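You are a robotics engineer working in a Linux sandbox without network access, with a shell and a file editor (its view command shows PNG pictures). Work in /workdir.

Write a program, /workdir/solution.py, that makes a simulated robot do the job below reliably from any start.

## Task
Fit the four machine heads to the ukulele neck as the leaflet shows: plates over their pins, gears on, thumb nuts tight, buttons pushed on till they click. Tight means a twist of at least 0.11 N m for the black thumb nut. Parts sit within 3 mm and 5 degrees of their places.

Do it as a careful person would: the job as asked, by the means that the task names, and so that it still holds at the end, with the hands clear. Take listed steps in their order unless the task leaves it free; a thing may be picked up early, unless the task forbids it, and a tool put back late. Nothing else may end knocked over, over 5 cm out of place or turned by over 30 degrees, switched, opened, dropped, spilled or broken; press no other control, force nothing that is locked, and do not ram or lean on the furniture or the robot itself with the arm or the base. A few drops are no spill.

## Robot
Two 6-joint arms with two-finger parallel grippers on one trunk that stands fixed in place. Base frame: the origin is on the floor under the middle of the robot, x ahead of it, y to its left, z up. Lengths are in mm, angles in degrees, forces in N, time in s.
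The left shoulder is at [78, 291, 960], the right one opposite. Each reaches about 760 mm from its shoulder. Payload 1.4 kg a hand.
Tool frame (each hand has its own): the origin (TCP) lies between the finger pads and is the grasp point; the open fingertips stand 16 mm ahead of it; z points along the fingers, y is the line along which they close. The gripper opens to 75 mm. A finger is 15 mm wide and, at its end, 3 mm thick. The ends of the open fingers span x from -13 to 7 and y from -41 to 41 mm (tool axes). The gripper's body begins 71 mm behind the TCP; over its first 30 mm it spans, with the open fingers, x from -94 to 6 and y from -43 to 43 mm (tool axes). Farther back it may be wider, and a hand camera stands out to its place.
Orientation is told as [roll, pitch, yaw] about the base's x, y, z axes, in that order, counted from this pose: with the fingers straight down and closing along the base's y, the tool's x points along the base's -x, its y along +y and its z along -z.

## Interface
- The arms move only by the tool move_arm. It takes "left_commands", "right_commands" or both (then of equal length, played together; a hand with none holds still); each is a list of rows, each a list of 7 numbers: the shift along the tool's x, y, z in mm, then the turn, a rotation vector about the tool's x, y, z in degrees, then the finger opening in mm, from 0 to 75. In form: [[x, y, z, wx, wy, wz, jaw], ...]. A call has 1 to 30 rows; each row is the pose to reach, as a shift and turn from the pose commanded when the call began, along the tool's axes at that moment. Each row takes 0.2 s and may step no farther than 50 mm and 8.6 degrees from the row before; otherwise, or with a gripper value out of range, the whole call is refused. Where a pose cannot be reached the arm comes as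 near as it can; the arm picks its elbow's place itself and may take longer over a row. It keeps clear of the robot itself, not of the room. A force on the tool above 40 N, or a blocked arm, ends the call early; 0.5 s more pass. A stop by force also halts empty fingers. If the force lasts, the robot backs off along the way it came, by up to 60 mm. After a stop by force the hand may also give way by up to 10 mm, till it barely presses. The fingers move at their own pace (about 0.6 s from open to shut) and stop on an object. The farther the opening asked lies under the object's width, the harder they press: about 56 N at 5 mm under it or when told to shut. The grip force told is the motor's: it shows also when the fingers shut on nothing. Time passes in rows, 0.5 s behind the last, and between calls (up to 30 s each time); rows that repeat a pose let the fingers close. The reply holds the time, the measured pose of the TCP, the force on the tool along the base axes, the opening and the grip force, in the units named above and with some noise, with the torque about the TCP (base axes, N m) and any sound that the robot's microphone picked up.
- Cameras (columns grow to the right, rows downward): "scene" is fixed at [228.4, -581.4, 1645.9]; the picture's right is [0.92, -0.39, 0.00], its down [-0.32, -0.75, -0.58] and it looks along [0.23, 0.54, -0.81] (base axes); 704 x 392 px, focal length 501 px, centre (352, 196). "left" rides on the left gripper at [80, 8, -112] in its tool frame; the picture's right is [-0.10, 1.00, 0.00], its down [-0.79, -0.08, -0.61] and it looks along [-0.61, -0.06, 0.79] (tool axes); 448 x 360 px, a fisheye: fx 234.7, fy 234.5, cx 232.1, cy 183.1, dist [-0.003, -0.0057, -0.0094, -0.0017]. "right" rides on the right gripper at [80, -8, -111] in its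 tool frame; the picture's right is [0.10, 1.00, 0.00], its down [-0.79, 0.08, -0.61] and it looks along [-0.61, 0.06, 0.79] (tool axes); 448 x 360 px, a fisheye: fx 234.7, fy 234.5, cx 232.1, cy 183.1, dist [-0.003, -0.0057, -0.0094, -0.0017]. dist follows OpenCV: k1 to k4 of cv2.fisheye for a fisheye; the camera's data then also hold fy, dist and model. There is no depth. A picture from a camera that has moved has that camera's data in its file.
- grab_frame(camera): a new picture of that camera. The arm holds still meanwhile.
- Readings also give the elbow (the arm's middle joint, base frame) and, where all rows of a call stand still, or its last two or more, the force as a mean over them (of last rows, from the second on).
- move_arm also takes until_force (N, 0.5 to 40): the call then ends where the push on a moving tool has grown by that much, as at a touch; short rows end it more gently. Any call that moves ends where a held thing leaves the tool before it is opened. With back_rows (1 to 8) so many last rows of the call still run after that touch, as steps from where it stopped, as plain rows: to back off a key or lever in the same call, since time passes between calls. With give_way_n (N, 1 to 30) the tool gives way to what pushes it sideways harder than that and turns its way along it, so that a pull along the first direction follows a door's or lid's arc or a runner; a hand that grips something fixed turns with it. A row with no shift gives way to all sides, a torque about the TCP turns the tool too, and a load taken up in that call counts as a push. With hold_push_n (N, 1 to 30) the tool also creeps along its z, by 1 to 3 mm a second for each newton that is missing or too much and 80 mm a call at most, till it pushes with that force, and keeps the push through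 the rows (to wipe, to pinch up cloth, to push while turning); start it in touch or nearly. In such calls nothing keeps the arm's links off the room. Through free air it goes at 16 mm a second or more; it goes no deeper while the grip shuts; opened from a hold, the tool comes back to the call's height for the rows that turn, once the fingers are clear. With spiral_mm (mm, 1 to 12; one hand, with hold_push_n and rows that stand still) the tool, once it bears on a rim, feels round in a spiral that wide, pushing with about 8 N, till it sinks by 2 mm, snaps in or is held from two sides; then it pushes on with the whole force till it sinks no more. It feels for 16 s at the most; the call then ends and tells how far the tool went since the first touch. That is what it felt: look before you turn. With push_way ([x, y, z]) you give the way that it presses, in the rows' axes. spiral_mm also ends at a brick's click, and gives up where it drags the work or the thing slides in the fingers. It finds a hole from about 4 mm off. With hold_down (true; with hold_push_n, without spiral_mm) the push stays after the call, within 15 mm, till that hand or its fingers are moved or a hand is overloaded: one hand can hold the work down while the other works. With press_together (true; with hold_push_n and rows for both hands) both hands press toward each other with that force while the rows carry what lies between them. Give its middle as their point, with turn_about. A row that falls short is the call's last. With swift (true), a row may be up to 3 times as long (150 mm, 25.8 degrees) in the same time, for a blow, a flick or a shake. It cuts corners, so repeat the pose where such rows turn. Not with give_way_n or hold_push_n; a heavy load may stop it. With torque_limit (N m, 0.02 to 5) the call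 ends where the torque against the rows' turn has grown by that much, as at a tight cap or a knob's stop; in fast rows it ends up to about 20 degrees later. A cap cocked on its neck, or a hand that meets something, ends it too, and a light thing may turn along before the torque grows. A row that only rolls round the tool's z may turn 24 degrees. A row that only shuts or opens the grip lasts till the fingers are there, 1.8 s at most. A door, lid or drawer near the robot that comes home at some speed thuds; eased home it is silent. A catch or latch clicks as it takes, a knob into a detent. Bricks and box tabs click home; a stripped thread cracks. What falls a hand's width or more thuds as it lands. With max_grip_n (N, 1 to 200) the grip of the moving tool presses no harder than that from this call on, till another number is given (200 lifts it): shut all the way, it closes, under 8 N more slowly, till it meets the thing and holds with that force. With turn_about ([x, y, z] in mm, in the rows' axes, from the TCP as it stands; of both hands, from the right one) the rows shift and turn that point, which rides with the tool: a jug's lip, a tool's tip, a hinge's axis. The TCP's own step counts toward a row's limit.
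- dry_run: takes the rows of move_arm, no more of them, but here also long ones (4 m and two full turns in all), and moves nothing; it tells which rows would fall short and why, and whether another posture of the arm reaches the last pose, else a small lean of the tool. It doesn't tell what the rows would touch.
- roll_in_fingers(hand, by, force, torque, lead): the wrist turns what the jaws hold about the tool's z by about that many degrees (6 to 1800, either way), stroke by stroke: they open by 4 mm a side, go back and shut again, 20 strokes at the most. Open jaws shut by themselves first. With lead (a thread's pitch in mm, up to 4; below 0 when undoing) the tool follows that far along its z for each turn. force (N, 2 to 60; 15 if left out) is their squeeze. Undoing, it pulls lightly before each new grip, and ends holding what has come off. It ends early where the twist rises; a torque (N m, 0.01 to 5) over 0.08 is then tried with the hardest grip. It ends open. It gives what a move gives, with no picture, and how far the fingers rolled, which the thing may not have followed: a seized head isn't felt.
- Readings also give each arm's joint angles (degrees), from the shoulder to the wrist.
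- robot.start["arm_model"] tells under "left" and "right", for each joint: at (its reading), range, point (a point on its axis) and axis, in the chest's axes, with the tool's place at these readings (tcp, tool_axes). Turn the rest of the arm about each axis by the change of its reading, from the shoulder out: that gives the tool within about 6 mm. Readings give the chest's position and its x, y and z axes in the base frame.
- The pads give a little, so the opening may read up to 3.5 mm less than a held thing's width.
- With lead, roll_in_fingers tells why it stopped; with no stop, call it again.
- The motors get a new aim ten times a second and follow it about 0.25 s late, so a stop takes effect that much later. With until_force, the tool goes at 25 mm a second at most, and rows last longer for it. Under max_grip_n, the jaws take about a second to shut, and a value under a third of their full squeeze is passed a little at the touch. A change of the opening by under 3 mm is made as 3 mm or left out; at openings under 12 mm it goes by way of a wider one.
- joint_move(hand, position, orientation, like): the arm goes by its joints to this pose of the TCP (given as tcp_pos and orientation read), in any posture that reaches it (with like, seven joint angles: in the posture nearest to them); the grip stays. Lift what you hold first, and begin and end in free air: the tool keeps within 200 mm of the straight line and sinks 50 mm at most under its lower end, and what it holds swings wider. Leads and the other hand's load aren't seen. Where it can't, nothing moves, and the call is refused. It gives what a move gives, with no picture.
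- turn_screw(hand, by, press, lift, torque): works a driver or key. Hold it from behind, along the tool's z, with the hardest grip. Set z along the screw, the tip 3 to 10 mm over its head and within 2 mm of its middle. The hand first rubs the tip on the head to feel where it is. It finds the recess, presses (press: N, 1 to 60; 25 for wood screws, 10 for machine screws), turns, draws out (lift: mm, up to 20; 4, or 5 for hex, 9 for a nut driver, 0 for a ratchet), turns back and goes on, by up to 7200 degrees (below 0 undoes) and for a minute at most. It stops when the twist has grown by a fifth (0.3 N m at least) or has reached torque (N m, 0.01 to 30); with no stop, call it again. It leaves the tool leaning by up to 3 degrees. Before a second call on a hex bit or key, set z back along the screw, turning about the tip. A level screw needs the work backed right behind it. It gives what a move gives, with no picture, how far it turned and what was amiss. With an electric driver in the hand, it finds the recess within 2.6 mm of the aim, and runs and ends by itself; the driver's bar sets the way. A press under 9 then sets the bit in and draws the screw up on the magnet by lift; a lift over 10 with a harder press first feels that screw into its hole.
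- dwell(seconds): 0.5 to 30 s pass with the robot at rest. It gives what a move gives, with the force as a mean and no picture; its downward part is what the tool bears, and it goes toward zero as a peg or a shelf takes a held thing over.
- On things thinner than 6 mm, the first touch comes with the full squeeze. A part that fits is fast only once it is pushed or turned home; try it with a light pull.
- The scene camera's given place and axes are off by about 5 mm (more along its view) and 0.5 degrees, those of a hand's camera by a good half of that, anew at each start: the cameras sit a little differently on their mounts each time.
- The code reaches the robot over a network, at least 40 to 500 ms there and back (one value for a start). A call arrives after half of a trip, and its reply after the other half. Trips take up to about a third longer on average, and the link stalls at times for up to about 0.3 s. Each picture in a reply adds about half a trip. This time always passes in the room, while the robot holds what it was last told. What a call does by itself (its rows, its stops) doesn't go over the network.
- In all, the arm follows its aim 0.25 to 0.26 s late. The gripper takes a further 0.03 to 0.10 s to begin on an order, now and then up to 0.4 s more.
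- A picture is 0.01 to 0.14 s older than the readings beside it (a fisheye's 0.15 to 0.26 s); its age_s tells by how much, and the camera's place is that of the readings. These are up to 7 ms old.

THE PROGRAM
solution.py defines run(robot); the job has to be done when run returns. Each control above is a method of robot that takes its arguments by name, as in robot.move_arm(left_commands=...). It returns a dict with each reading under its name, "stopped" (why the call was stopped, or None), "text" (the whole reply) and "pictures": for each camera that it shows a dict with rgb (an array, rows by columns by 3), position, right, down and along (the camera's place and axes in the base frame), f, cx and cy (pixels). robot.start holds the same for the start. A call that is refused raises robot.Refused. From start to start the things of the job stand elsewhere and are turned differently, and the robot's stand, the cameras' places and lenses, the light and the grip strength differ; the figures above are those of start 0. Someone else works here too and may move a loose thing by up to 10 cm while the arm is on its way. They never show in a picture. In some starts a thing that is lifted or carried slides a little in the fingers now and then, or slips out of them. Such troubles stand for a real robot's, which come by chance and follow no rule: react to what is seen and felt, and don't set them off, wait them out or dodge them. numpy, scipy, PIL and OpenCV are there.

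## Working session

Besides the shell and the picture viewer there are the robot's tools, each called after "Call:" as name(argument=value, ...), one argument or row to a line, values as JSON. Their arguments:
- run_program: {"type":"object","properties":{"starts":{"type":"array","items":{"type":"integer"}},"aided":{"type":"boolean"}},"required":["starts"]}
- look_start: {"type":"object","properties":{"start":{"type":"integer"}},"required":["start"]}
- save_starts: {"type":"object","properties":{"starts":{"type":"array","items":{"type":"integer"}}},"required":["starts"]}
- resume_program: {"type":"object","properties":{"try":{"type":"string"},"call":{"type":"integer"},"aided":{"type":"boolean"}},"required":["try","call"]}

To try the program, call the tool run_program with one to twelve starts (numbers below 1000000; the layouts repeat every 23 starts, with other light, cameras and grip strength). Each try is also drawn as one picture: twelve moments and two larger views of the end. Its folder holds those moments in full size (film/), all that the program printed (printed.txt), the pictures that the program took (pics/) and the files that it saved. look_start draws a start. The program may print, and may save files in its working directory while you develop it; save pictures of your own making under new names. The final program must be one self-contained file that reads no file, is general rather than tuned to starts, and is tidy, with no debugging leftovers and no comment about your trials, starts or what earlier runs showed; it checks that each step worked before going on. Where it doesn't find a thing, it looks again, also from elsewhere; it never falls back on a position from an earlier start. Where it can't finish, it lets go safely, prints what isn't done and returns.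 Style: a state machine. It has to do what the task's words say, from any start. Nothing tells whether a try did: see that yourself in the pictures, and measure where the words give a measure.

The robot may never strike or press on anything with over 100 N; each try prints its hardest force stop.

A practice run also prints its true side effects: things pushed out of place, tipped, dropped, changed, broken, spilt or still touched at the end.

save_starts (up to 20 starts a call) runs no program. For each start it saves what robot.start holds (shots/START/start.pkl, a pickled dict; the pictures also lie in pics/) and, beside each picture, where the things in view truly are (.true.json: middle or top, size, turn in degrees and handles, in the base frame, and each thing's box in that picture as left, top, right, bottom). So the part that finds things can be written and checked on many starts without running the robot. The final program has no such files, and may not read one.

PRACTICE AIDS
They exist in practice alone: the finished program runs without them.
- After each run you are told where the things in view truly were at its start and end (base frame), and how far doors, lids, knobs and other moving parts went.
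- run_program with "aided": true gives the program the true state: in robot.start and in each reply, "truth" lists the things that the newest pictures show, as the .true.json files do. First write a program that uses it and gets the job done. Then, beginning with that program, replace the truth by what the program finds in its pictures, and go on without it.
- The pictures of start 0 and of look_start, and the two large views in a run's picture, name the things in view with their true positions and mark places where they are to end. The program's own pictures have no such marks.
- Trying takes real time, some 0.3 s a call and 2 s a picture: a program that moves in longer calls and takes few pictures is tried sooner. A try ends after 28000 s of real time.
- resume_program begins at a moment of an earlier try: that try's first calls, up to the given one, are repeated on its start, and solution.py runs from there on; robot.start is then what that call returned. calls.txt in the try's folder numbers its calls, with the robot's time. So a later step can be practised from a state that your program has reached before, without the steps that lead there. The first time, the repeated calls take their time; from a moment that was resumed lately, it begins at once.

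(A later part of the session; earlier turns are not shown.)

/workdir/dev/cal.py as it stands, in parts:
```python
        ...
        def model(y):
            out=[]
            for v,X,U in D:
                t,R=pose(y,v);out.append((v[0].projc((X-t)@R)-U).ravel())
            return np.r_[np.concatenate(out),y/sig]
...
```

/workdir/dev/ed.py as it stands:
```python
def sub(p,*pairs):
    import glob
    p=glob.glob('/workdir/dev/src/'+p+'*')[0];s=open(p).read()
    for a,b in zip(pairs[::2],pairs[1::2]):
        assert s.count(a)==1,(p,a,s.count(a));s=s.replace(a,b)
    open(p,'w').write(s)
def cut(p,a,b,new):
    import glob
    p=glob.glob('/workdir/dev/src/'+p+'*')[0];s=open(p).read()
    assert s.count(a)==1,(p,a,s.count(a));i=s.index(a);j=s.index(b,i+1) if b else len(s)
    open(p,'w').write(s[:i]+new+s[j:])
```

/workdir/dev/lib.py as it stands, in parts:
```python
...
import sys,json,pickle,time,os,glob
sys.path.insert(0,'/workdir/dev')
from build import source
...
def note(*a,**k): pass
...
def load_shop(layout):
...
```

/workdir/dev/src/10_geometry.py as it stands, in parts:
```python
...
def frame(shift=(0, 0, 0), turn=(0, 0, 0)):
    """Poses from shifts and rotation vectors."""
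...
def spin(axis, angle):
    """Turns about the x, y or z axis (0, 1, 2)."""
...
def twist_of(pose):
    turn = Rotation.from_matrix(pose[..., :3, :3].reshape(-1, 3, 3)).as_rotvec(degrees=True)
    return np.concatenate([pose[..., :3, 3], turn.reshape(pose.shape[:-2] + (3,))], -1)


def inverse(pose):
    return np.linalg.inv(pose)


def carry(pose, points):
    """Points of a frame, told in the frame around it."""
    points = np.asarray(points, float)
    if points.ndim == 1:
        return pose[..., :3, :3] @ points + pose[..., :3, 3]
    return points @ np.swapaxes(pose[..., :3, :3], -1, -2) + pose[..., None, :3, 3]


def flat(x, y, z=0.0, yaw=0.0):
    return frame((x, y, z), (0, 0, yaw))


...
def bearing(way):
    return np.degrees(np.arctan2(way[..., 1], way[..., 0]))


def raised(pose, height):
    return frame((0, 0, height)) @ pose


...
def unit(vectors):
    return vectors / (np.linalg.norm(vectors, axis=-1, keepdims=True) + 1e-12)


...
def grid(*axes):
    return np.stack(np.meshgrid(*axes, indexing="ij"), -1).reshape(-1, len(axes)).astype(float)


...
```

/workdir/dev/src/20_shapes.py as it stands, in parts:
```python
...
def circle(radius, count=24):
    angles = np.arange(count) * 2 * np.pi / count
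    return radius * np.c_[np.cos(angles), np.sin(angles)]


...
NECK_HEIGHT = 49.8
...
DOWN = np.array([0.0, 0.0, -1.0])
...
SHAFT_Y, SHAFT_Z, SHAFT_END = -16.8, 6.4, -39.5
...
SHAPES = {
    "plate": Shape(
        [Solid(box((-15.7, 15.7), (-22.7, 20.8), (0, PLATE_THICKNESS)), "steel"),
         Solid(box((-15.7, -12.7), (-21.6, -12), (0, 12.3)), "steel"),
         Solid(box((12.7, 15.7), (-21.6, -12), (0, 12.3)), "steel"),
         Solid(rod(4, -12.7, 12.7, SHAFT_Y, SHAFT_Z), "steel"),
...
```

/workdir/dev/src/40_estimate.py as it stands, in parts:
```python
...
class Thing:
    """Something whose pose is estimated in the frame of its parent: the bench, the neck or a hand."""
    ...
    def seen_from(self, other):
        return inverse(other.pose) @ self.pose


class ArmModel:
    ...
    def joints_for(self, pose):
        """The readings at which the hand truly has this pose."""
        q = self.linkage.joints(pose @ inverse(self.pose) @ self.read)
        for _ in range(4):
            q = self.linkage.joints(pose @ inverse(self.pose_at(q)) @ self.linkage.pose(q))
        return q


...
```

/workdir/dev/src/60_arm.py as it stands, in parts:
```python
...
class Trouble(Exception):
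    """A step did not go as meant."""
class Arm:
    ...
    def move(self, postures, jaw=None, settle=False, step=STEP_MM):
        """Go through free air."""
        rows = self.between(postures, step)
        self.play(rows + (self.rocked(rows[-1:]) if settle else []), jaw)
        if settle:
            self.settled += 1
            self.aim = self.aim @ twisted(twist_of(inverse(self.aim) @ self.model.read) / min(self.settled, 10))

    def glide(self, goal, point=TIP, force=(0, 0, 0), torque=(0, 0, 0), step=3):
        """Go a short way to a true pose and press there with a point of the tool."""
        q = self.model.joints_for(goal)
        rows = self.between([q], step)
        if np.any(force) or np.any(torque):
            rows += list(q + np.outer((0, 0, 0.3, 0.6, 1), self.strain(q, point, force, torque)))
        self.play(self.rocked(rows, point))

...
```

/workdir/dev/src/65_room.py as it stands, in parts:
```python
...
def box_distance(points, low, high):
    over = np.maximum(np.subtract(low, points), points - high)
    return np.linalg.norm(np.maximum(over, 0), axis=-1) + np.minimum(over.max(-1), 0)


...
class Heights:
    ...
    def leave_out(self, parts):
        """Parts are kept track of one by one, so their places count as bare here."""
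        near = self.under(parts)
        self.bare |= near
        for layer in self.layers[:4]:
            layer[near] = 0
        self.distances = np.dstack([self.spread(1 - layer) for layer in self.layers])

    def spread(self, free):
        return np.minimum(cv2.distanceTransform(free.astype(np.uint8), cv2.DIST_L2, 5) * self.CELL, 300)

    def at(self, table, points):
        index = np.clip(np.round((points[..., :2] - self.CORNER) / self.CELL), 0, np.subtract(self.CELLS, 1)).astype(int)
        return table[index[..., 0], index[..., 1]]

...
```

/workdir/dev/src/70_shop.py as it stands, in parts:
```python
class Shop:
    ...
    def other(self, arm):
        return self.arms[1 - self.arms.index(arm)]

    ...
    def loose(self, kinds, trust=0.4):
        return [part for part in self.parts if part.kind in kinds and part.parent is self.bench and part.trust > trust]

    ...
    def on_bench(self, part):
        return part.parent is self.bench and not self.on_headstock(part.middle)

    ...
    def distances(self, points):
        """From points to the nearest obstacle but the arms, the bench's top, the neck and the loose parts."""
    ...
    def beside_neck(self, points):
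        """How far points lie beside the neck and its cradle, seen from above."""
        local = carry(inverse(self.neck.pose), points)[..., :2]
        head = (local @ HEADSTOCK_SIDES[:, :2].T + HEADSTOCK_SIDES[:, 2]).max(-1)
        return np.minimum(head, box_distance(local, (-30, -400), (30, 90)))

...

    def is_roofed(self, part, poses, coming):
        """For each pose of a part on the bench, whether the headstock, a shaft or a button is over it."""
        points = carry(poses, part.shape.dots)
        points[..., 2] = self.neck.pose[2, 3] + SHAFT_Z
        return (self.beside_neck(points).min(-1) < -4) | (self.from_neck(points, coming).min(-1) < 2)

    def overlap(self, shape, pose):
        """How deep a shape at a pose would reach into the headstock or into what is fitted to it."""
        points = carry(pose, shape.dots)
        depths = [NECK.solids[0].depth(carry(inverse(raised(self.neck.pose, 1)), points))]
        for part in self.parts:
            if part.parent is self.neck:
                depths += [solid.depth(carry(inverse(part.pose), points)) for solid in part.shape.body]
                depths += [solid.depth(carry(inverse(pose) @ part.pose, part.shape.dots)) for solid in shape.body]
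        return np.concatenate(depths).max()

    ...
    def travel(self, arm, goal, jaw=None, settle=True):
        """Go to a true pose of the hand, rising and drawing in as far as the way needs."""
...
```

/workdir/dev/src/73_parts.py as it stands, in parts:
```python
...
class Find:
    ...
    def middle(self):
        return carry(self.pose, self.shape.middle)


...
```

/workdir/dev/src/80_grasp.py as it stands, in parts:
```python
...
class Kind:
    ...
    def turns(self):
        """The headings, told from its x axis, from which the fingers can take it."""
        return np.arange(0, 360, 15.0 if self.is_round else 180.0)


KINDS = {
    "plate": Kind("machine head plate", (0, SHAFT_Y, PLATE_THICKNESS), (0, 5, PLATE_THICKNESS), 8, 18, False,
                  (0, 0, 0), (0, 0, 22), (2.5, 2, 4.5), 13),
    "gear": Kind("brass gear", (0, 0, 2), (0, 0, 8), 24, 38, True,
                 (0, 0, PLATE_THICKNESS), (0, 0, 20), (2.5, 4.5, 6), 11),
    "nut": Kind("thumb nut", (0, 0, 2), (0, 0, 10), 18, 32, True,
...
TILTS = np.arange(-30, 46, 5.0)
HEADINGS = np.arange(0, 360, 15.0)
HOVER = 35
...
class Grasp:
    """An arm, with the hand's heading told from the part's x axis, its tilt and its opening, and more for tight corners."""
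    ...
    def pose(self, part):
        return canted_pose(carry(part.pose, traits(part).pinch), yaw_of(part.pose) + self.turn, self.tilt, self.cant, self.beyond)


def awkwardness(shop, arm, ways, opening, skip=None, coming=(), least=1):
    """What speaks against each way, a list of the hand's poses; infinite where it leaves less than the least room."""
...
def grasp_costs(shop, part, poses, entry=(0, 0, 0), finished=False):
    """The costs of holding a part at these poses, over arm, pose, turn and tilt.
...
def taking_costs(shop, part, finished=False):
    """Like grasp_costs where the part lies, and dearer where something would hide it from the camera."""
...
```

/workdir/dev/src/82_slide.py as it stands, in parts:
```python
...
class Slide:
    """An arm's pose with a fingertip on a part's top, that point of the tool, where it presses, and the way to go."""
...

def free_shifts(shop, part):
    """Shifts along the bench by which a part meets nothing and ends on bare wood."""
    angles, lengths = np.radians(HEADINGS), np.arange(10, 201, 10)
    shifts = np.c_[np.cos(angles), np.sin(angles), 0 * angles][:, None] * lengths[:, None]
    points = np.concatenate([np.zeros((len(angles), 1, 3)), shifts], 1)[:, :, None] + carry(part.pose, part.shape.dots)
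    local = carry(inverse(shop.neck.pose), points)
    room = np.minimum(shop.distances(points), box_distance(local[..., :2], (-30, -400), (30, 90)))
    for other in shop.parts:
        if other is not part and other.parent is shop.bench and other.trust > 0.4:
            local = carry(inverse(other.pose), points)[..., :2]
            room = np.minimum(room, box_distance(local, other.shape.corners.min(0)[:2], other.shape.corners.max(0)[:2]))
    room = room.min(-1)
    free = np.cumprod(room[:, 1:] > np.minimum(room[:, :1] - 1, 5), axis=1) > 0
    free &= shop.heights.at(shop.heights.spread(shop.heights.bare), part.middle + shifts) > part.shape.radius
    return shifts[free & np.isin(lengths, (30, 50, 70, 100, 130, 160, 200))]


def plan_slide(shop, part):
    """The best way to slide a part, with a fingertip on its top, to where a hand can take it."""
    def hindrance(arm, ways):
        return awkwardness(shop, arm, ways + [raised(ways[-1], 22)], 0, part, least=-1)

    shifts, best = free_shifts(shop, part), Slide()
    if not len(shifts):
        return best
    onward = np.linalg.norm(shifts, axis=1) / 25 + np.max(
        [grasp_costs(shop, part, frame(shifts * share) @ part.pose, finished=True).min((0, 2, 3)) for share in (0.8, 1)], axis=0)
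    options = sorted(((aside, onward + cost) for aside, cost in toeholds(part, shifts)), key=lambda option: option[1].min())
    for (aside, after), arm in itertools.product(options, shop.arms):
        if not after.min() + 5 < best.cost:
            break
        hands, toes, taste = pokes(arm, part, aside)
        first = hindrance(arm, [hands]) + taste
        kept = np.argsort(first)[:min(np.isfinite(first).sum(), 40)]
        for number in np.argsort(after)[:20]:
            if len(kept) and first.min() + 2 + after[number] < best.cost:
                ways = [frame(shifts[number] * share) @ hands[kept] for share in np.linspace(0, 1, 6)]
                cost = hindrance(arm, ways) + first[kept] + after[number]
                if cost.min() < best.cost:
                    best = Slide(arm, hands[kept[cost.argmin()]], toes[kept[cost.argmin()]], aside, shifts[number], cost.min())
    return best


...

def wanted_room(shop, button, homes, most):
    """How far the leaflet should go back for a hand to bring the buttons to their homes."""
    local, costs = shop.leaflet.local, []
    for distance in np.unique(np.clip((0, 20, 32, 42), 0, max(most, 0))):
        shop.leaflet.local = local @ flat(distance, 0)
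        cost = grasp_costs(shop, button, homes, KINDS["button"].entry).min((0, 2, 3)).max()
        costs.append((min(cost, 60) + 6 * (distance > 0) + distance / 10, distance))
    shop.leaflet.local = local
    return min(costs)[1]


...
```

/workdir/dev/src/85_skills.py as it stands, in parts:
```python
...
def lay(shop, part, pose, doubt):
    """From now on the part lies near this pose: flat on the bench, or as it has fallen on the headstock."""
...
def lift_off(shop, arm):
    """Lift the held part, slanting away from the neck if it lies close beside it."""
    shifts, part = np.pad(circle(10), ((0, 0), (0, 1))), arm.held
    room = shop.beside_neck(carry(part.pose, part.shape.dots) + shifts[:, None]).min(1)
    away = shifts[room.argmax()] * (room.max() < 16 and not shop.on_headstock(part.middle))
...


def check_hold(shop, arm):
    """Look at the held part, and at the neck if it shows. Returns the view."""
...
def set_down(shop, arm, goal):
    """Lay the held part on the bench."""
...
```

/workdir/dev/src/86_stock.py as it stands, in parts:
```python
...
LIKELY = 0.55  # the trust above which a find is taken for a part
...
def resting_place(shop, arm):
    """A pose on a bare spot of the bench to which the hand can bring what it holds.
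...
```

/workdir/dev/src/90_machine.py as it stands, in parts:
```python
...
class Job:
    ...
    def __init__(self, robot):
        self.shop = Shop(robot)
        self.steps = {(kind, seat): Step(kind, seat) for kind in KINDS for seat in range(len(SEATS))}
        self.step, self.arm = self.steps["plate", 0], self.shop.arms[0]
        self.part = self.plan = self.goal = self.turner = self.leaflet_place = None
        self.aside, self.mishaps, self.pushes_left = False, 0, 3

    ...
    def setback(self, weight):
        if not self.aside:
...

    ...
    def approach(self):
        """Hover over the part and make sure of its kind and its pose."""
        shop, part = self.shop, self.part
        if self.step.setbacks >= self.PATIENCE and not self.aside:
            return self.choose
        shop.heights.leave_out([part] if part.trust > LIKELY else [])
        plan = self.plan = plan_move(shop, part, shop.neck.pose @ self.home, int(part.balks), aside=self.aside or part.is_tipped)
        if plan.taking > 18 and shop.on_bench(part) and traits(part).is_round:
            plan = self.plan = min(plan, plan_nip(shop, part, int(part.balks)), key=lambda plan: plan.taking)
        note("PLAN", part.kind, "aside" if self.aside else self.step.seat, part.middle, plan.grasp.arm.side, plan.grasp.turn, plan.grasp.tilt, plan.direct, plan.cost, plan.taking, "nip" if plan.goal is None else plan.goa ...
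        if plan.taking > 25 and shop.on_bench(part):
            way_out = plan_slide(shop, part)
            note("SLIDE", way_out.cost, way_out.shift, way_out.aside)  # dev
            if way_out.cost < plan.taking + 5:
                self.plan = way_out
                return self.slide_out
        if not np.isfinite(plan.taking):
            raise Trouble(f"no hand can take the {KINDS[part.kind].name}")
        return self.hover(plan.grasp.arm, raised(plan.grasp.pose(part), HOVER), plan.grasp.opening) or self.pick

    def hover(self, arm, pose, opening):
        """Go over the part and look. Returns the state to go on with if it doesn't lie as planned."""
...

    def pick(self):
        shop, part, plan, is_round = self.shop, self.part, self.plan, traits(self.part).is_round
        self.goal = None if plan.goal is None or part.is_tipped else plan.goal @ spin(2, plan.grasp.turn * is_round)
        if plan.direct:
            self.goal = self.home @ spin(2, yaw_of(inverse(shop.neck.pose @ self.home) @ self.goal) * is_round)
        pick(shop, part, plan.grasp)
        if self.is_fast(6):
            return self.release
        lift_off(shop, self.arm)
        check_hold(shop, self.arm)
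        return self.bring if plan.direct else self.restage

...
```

```bash
cd /workdir && cp -r dev/src bak/src_032 && cat dev/src/10_geometry.py | grep -E "^def |^    \"\"\"" && cat > /tmp/e4.py <<'EOF'
import sys;sys.path.insert(0,'/workdir/dev')
from ed import *
sub('70','''        for part in self.parts:
            if part is not skip and part is not arm.held and part.parent is self.bench:
                local = carry(inverse(part.pose), points)
                room = np.minimum(room, box_distance(local, part.shape.corners.min(0), part.shape.corners.max(0)))
''','''        room = np.minimum(room, self.from_parts(points, [skip]))
''','''    def is_roofed(self''','''    def from_parts(self, points, skipped):
        """From points to the loose parts."""
        room = np.inf
        for part in self.parts:
            if part not in skipped and part.parent is self.bench:
                local = carry(inverse(part.pose), points)
                room = np.minimum(room, box_distance(local, part.shape.corners.min(0), part.shape.corners.max(0)))
        return room

    def is_roofed(self''')
cut('82','def free_shifts','def plan_slide','''def ways_out(shop, part):
    """Shifts along the bench by which a part meets nothing and ends on bare wood, and the costs of taking it there."""
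    lengths = np.arange(10, 201, 10)
    shifts = np.pad(circle(1, len(HEADINGS)), ((0, 0), (0, 1)))[:, None] * lengths[:, None]
    points = np.pad(shifts, ((0, 0), (1, 0), (0, 0)))[:, :, None] + carry(part.pose, part.shape.dots)
    local = carry(inverse(shop.neck.pose), points)
    room = np.minimum(shop.distances(points), box_distance(local[..., :2], (-30, -400), (30, 90)))
    room = np.minimum(room, shop.from_parts(points, [part] + [other for other in shop.parts if other.trust < 0.4])).min(-1)
    free = np.cumprod(room[:, 1:] > np.minimum(room[:, :1] - 1, 5), axis=1) > 0
    free &= shop.heights.at(shop.heights.spread(shop.heights.bare), part.middle + shifts) > part.shape.radius
    shifts = shifts[free & np.isin(lengths, (30, 50, 70, 100, 130, 160, 200))]
    if not len(shifts):
        return shifts, np.zeros(0)
    taking = [grasp_costs(shop, part, frame(shifts * share) @ part.pose, finished=True).min((0, 2, 3)) for share in (0.8, 1)]
    return shifts, np.max(taking, axis=0) + np.linalg.norm(shifts, axis=1) / 25


''')
cut('82','''    shifts, best = free_shifts''','''    options = sorted''','''    (shifts, onward), best = ways_out(shop, part), Slide()
    if not len(shifts):
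        return best
''')
sub('82','''def wanted_room(''','''def plan_sweep(shop, arm, plate, hold, part, shifts, onward):
    """The cost of sweeping a part along with the shaft of a plate that is held so, and the hand's way, from above to above."""
    best, shaft_end = (np.inf, None), np.array([SHAFT_END, SHAFT_Y, SHAFT_Z])
    options = grid((-1, 1), np.arange(0, 26, 5), np.arange(0, 25, 4), (7, 10))
    for number in np.argsort(onward)[:8]:
        shift, way = shifts[number], unit(shifts[number])
        facing = flat(*part.middle[:2], shop.bench.pose[2, 3] + 3.3) @ spin(2, bearing(way) + options[:, 0] * (90 + options[:, 1]))
        plates = facing @ frame(np.outer(-options[:, 3], (1, 0, 0))) @ spin(1, -options[:, 2]) @ frame(-shaft_end)
        out, start, end = 8 * facing[:, :3, 0], -(part.shape.radius + 7) * way, shift - part.shape.radius * way
        along = [start + share * (end - start) + 0 * out for share in np.linspace(0, 1, 6)]
        ways = frame(np.array([start + out - 60 * DOWN, start + out, *along, end - 6 * way + 0 * out, end - 6 * way - 60 * DOWN + 0 * out])) @ plates
        dots = carry(ways, plate.shape.dots)
        room = np.minimum(shop.distances(dots), shop.from_parts(dots, [part, plate])).min((0, 2))
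        room = np.minimum(room, shop.beside_neck(dots[[0, -1]]).min((0, 2)))
        cost = awkwardness(shop, arm, ways @ inverse(hold), KINDS["plate"].width, part) + onward[number]
        cost += np.where(room > -4, (6 - np.minimum(room, 6)) ** 2 / 3, np.inf) + options[:, 2] / 4 + np.abs(options[:, 1] - 12) / 3
        if cost.min() < best[0]:
            best = cost.min(), ways[:, cost.argmin()] @ inverse(hold)
            note("sweep option", arm.side, shift, options[cost.argmin()], cost.min(), room[cost.argmin()])  # dev
    return best


def choose_rake(shop, part):
    """A loose plate and a grasp on it with which to sweep a part out, if there are any."""
    shifts, onward = ways_out(shop, part)
    best = np.inf, None, None
    for plate in shop.loose(["plate"], LIKELY) if len(shifts) else []:
        costs = taking_costs(shop, plate)[:, 0] + 5 * plate.balks
        for side, turn, tilt in np.argwhere(costs < 15):
            grasp = Grasp(shop.arms[side], KINDS["plate"].turns[turn], TILTS[tilt], KINDS["plate"].opening)
            if TILTS[tilt] in (5, 15, 25):
                cost = plan_sweep(shop, grasp.arm, plate, inverse(grasp.pose(plate)) @ plate.pose, part, shifts, onward)[0]
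                best = min(best, (cost + costs[side, turn, tilt], plate, grasp), key=lambda option: option[0])
    return best[1:]


def sweep(shop, arm, part):
    """Sweep a part out from under the headstock's edge with the shaft of the held plate."""
    plate, (shifts, onward) = arm.held, ways_out(shop, part)
    for settled in (False, True):
        cost, hands = plan_sweep(shop, arm, plate, plate.seen_from(arm.model), part, shifts, onward)
        if hands is None:
            raise Trouble(f"the plate's shaft does not get at the {KINDS[part.kind].name}")
        if not settled:
            shop.travel(arm, hands[0])
            check_hold(shop, arm)
    for hand in hands[:3]:
        arm.glide(hand, step=5)
        note("sweep at", twist_of(inverse(hand) @ arm.pose), arm.force)  # dev
    arm.move(arm.model.joints_for(hands[3:]), step=4)
    lay(shop, part, frame((hands[-3] - hands[2])[:3, 3]) @ part.pose, 2)


def wanted_room(''')
sub('90','''        if not np.isfinite(plan.taking):
            raise Trouble(f"no hand can take the {KINDS[part.kind].name}")
''','''        if not np.isfinite(plan.taking):
            return self.fetch_rake
''','''    def pick(self):
''','''    def fetch_rake(self):
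        """Not even a fingertip gets at the part: take a loose plate, whose shaft reaches farther."""
        shop = self.shop
        plate, grasp = choose_rake(shop, self.part) if shop.on_bench(self.part) and self.part.kind != "plate" else (None, None)
        if plate is None:
            raise Trouble(f"no hand can take the {KINDS[self.part.kind].name}")
        self.setback(0.5)
        self.stray, self.part, self.aside = self.part, plate, True
        instead = self.hover(grasp.arm, raised(grasp.pose(plate), HOVER), grasp.opening)
        if instead is None:
            pick(shop, plate, grasp)
            lift_off(shop, self.arm)
            check_hold(shop, self.arm)
        return instead or self.sweep_out

    def sweep_out(self):
        sweep(self.shop, self.arm, self.stray)
        set_down(self.shop, self.arm, resting_place(self.shop, self.arm))
        self.part = self.stray
        return self.find_again

    def pick(self):
''','self.part = self.plan = self.goal','self.part = self.stray = self.plan = self.goal')
EOF
python3 /tmp/e4.py && cat > dev/t15.py <<'EOF'
"sweeping the hidden nut of layout 0"
import lib
from lib import *
shop=load_shop(0)
lib.note=lambda *a:print(*a)
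for k,xy in (('gear',(53,-126)),('nut',(53,17))):
    p=Thing(shop.belief,k,SHAPES[k],shop.bench,shop.neck.seen_from(shop.bench)@flat(*xy,-NECK_HEIGHT),np.zeros(6));p.trust=.8;shop.parts.append(p)
shop.heights.leave_out(shop.loose(KINDS,.6))
s,o=ways_out(shop,p);print([(tuple(s[i,:2].round()),o[i].round()) for i in np.argsort(o)[:10]])
t=time.time();plate,g=choose_rake(shop,p);print(time.time()-t,plate and (plate.middle,g.arm.side,g.turn,g.tilt))
EOF
python3 dev/t15.py 2>&1 | sed 's/np.float64//g' | cut -c1-400
```

```text
def frame(shift=(0, 0, 0), turn=(0, 0, 0)):
    """Poses from shifts and rotation vectors."""
def spin(axis, angle):
    """Turns about the x, y or z axis (0, 1, 2)."""
def twisted(twist):
def twist_of(pose):
def inverse(pose):
def carry(pose, points):
    """Points of a frame, told in the frame around it."""
def flat(x, y, z=0.0, yaw=0.0):
def yaw_of(pose):
def lean_of(pose):
def bearing(way):
def raised(pose, height):
def leaned(pose, point, ahead, behind, angle):
    """The pose turned about a point of it, so that what lies one way from there lags in going ahead."""
def wrap(angle):
def unit(vectors):
def ramp(value, low, high):
def grid(*axes):
def span(reach, step):
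[(((0.0), (130.0)), (10.0)), (((0.0), (100.0)), (14.0)), (((21.0), (21.0)), (inf)), (((13.0), (48.0)), (inf)), (((0.0), (70.0)), (inf)), (((18.0), (68.0)), (inf)), (((18.0), (-68.0)), (inf)), (((26.0), (-97.0)), (inf)), (((21.0), (-21.0)), (inf))]
16.226808071136475 None
```

```bash
cd /workdir && ls && ls dev dev/src bak && wc -l dev/src/*.py && cat dev/src/82_slide.py
```

```text
bak
dev
out
pics
runs
shots
solution.py
start0
bak:
src_021
src_025
src_027
src_028post
src_028pre
src_029
src_031
src_032
src_1230
src_pre_nip
src_pre_slide

dev:
base.py
build.py
cache.py
cachev.py
cal.py
cases.py
dump.py
e1.py
e2.py
ed.py
endtruth.py
fake.py
geo.py
hook.py
inhand.py
lib.py
map.py
mock.py
mont.py
n.sh
nuthist.py
nuts.py
passive.py
pics.py
puts.py
refresh.py
replay.py
slides.py
slips.py
src
t1.py
t10.py
t11.py
t12.py
t13.py
t14.py
t15.py
t2.py
t3.py
t4.py
t5.py
t6.py
t7.py
t8.py
t9.py
times.py
v.py
w.py
x_all.py
x_bed.py
x_cramp.py
x_dith.py
x_exp.py
x_fit.py
x_guard.py
x_nut.py
x_push.py
x_ramp.py
x_servo.py
x_skew.py
x_slide.py
x_survey.py
yaws.py

dev/src:
00_head.py
10_geometry.py
20_shapes.py
30_kinematics.py
40_estimate.py
50_vision.py
60_arm.py
65_room.py
70_shop.py
73_parts.py
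75_survey.py
80_grasp.py
82_slide.py
85_skills.py
86_stock.py
87_nut.py
88_button.py
90_machine.py
    18 dev/src/00_head.py
    91 dev/src/10_geometry.py
   165 dev/src/20_shapes.py
    69 dev/src/30_kinematics.py
   174 dev/src/40_estimate.py
   232 dev/src/50_vision.py
   142 dev/src/60_arm.py
   147 dev/src/65_room.py
   242 dev/src/70_shop.py
   136 dev/src/73_parts.py
   154 dev/src/75_survey.py
   206 dev/src/80_grasp.py
   220 dev/src/82_slide.py
   252 dev/src/85_skills.py
    91 dev/src/86_stock.py
   167 dev/src/87_nut.py
   112 dev/src/88_button.py
   356 dev/src/90_machine.py
  2974 total


# --------------------------------------------------------------- sliding parts out of corners


@dataclass
class Slide:
    """An arm's pose with a fingertip on a part's top, that point of the tool, where it presses, and the way to go."""
    arm: Arm = None
    hand: np.ndarray = None
    toe: np.ndarray = None
    aside: np.ndarray = None
    shift: np.ndarray = None
    cost: float = np.inf


def pokes(arm, part, aside):
    """The shut hand in all manner of attitudes with its lowest point on a part, those points, and what speaks against each.

    A gear is drawn by a corner that dips into its hole, a nut by a level edge that hooks over its rim."""
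    place, options = top_of(part) + aside, grid(np.arange(-50, 71, 4), span(45, 9), span(108, 18))
    hands = spin(2, bearing(place - arm.linkage.foot)) @ spin(1, 180 - options[:, 0]) @ spin(0, options[:, 1]) @ spin(2, options[:, 2])
    heights = carry(hands, SHUT_TOES)[..., 2]
    heights -= heights.min(1, keepdims=True)
    toes, sharpness = np.exp(-heights) @ SHUT_TOES / np.exp(-heights).sum(1, keepdims=True), np.sort(heights)[:, 1]
    if aside[2]:
        taste = 10 * np.linalg.norm(hands[:, :2, 2] - 0.75 * unit(aside[:2]), axis=1) + sharpness
    else:
        taste = (180 - lean_of(hands)) / 15 + 3 * np.maximum(3 - sharpness, 0) * (part.kind == "gear")
    return frame(place) @ hands @ frame(-toes), toes, taste


def toeholds(part, shifts):
    """Where a fingertip may press, told from the middle of a part's top, and what speaks against it for each shift.

    A nut does not follow a fingertip on its top: it is raked by its far rim."""
    if part.shape is SHAPES["nut"]:
        ways = np.pad(circle(1, len(HEADINGS)), ((0, 0), (0, 1)))
        return [(2 * DOWN - 12 * way, np.where(unit(shifts) @ way > 0.99, 20, np.inf)) for way in ways]
    asides = np.pad(circle(6.3, 8), ((1, 0), (0, 1)))
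    return [(aside, np.linalg.norm(aside) * (5 if part.is_tipped else 0.6)) for aside in asides]


def ways_out(shop, part):
    """Shifts along the bench by which a part meets nothing and ends on bare wood, and the costs of taking it there."""
    lengths = np.arange(10, 201, 10)
    shifts = np.pad(circle(1, len(HEADINGS)), ((0, 0), (0, 1)))[:, None] * lengths[:, None]
    points = np.pad(shifts, ((0, 0), (1, 0), (0, 0)))[:, :, None] + carry(part.pose, part.shape.dots)
    local = carry(inverse(shop.neck.pose), points)
    room = np.minimum(shop.distances(points), box_distance(local[..., :2], (-30, -400), (30, 90)))
    room = np.minimum(room, shop.from_parts(points, [part] + [other for other in shop.parts if other.trust < 0.4])).min(-1)
    free = np.cumprod(room[:, 1:] > np.minimum(room[:, :1] - 1, 5), axis=1) > 0
    free &= shop.heights.at(shop.heights.spread(shop.heights.bare), part.middle + shifts) > part.shape.radius
    shifts = shifts[free & np.isin(lengths, (30, 50, 70, 100, 130, 160, 200))]
    if not len(shifts):
        return shifts, np.zeros(0)
    taking = [grasp_costs(shop, part, frame(shifts * share) @ part.pose, finished=True).min((0, 2, 3)) for share in (0.8, 1)]
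    return shifts, np.max(taking, axis=0) + np.linalg.norm(shifts, axis=1) / 25


def plan_slide(shop, part):
    """The best way to slide a part, with a fingertip on its top, to where a hand can take it."""
    def hindrance(arm, ways):
        return awkwardness(shop, arm, ways + [raised(ways[-1], 22)], 0, part, least=-1)

    (shifts, onward), best = ways_out(shop, part), Slide()
    if not len(shifts):
        return best
    options = sorted(((aside, onward + cost) for aside, cost in toeholds(part, shifts)), key=lambda option: option[1].min())
    for (aside, after), arm in itertools.product(options, shop.arms):
        if not after.min() + 5 < best.cost:
            break
        hands, toes, taste = pokes(arm, part, aside)
        first = hindrance(arm, [hands]) + taste
        kept = np.argsort(first)[:min(np.isfinite(first).sum(), 40)]
        for number in np.argsort(after)[:20]:
            if len(kept) and first.min() + 2 + after[number] < best.cost:
                ways = [frame(shifts[number] * share) @ hands[kept] for share in np.linspace(0, 1, 6)]
                cost = hindrance(arm, ways) + first[kept] + after[number]
                if cost.min() < best.cost:
                    best = Slide(arm, hands[kept[cost.argmin()]], toes[kept[cost.argmin()]], aside, shifts[number], cost.min())
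    return best


def drag(shop, part, plan, shift):
    """Put the fingertip on the part and draw it along."""
    arm, place = plan.arm, top_of(part) + plan.aside
    hand = frame(place - carry(plan.hand, plan.toe)) @ plan.hand
    for height in (8, 3):
        arm.glide(raised(hand, height), plan.toe)
    arm.glide(hand, plan.toe, 3 * DOWN)
    toe = carry(inverse(part.pose) @ arm.pose, plan.toe)
    note("poke", toe, plan.aside, arm.force)  # dev
    missed = toe[2] < traits(part).top[2] - 6 and not plan.aside[2]
    if not missed:
        place, shares = carry(arm.pose, plan.toe), np.linspace(0, 1, int(np.linalg.norm(shift) / 5) + 2)
        q = arm.model.joints_for(frame(np.outer(shares, shift)) @ hand)
        arm.play([row + arm.strain(row, plan.toe, 3.5 * DOWN + 1.2 * unit(shift)) for row in q])
        moved = (carry(arm.pose, plan.toe) - place) * (1, 1, 0)
        note("slid", moved, shift, arm.force)  # dev
        lay(shop, part, frame(moved) @ part.pose, 2)
        arm.move([arm.model.q])
    arm.lift(22)
    if missed:
        raise Missing(f"the fingertip finds no {KINDS[part.kind].name}")


def slide(shop, part, plan):
    """Slide a part in strides, looking after each whether it has come along."""
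    goal, stride, shape = part.middle + plan.shift, 20 if part.kind == "nut" else 70, part.shape
    for _ in range(int(np.linalg.norm(plan.shift) / stride) + 3):
        left = (goal - part.middle) * (1, 1, 0)
        if np.linalg.norm(left) < 10 or part.shape is not shape or unit(left) @ unit(plan.shift) < 0.7:
            break
        drag(shop, part, plan, unit(left) * min(np.linalg.norm(left), stride))
        view, part.is_shy = shop.look(plan.arm), False
        if (plan.aside[2] or shop.shows(view, part)) and not confirm(shop, view, part, 3):
            raise Missing(f"the {KINDS[part.kind].name} has not come along")


def plan_sweep(shop, arm, plate, hold, part, shifts, onward):
    """The cost of sweeping a part along with the shaft of a plate that is held so, and the hand's way, from above to above."""
    best, shaft_end = (np.inf, None), np.array([SHAFT_END, SHAFT_Y, SHAFT_Z])
    options = grid((-1, 1), np.arange(0, 26, 5), np.arange(0, 25, 4), (7, 10))
    for number in np.argsort(onward)[:8]:
        shift, way = shifts[number], unit(shifts[number])
        facing = flat(*part.middle[:2], shop.bench.pose[2, 3] + 3.3) @ spin(2, bearing(way) + options[:, 0] * (90 + options[:, 1]))
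        plates = facing @ frame(np.outer(-options[:, 3], (1, 0, 0))) @ spin(1, -options[:, 2]) @ frame(-shaft_end)
        out, start, end = 8 * facing[:, :3, 0], -(part.shape.radius + 7) * way, shift - part.shape.radius * way
        along = [start + share * (end - start) + 0 * out for share in np.linspace(0, 1, 6)]
        ways = frame(np.array([start + out - 60 * DOWN, start + out, *along, end - 6 * way + 0 * out, end - 6 * way - 60 * DOWN + 0 * out])) @ plates
        dots = carry(ways, plate.shape.dots)
        room = np.minimum(shop.distances(dots), shop.from_parts(dots, [part, plate])).min((0, 2))
        room = np.minimum(room, shop.beside_neck(dots[[0, -1]]).min((0, 2)))
        cost = awkwardness(shop, arm, ways @ inverse(hold), KINDS["plate"].width, part) + onward[number]
        cost += np.where(room > -4, (6 - np.minimum(room, 6)) ** 2 / 3, np.inf) + options[:, 2] / 4 + np.abs(options[:, 1] - 12) / 3
        if cost.min() < best[0]:
            best = cost.min(), ways[:, cost.argmin()] @ inverse(hold)
            note("sweep option", arm.side, shift, options[cost.argmin()], cost.min(), room[cost.argmin()])  # dev
    return best


def choose_rake(shop, part):
    """A loose plate and a grasp on it with which to sweep a part out, if there are any."""
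    shifts, onward = ways_out(shop, part)
    best = np.inf, None, None
    for plate in shop.loose(["plate"], LIKELY) if len(shifts) else []:
        costs = taking_costs(shop, plate)[:, 0] + 5 * plate.balks
        for side, turn, tilt in np.argwhere(costs < 15):
            grasp = Grasp(shop.arms[side], KINDS["plate"].turns[turn], TILTS[tilt], KINDS["plate"].opening)
            if TILTS[tilt] in (5, 15, 25):
                cost = plan_sweep(shop, grasp.arm, plate, inverse(grasp.pose(plate)) @ plate.pose, part, shifts, onward)[0]
                best = min(best, (cost + costs[side, turn, tilt], plate, grasp), key=lambda option: option[0])
    return best[1:]


def sweep(shop, arm, part):
    """Sweep a part out from under the headstock's edge with the shaft of the held plate."""
    plate, (shifts, onward) = arm.held, ways_out(shop, part)
    for settled in (False, True):
        cost, hands = plan_sweep(shop, arm, plate, plate.seen_from(arm.model), part, shifts, onward)
        if hands is None:
            raise Trouble(f"the plate's shaft does not get at the {KINDS[part.kind].name}")
        if not settled:
            shop.travel(arm, hands[0])
            check_hold(shop, arm)
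    for hand in hands[:3]:
        arm.glide(hand, step=5)
        note("sweep at", twist_of(inverse(hand) @ arm.pose), arm.force)  # dev
    arm.move(arm.model.joints_for(hands[3:]), step=4)
    lay(shop, part, frame((hands[-3] - hands[2])[:3, 3]) @ part.pose, 2)


def wanted_room(shop, button, homes, most):
    """How far the leaflet should go back for a hand to bring the buttons to their homes."""
    local, costs = shop.leaflet.local, []
    for distance in np.unique(np.clip((0, 20, 32, 42), 0, max(most, 0))):
        shop.leaflet.local = local @ flat(distance, 0)
        cost = grasp_costs(shop, button, homes, KINDS["button"].entry).min((0, 2, 3)).max()
        costs.append((min(cost, 60) + 6 * (distance > 0) + distance / 10, distance))
    shop.leaflet.local = local
    return min(costs)[1]


def plan_push(shop, distance):
    """The arm and its pose with the shut fingers on the leaflet, as squarely on its middle as may be."""
    options, way = grid(span(40, 20), (70, 100, 130), span(60, 15), (25, 38, 50)), shop.leaflet.pose[:3, 0]
    places = carry(shop.leaflet.pose @ spin(1, 30), np.c_[np.zeros(len(options)), options[:, :2]])
    hands = hand_pose(places, bearing(way) + options[:, 2], options[:, 3])
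    costs = []
    for arm in shop.arms:
        q = arm.model.joints_for(frame(np.outer((-25, distance + 25), way))[:, None] @ hands)
        spare, room = arm.linkage.spare(q).min(0), shop.clearance(arm, q[0], 0)
        taste = (np.abs(options - (0, 100, 0, 38)) / (10, 30, 20, 12)).sum(1)
        costs.append(np.where((spare > 3) & (room > 15), taste + 20 / np.clip(spare, 3, 25), np.inf))
    if not np.isfinite(np.min(costs)):
        raise Trouble("no hand gets at the leaflet")
    side, option = np.unravel_index(np.argmin(costs), np.shape(costs))
    note("PUSH AT", side, options[option], distance)  # dev
    return shop.arms[side], hands[option]


def push_leaflet(shop, arm, hand, distance):
    """Push the leaflet back a little."""
    leaflet = shop.leaflet
    place, way = carry(hand, TIP), leaflet.pose[:3, 0]
    before = frame(-20 * way - 15 * DOWN) @ hand
    shop.park(shop.other(arm))
    shop.travel(arm, before, 0)
    shop.look(arm)
    for depth in np.arange(-10, distance + 25, 5):
        arm.glide(frame(depth * way) @ hand)
        moved = (carry(arm.pose, TIP) - place) @ way
        note("LEAF", depth, moved, arm.force)  # dev
        if moved > distance - 4 or np.linalg.norm(arm.force) > 9:
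            break
    leaflet.put(shop.bench, leaflet.seen_from(shop.bench) @ flat(max(moved, 0), 0), [3, 3, 0, 0, 0, 1.5])
    arm.glide(before, step=8)
    shop.measure(shop.look(arm), leaflet, 0.4)
    note("LEAFLET", twist_of(leaflet.seen_from(shop.neck)))  # dev
```

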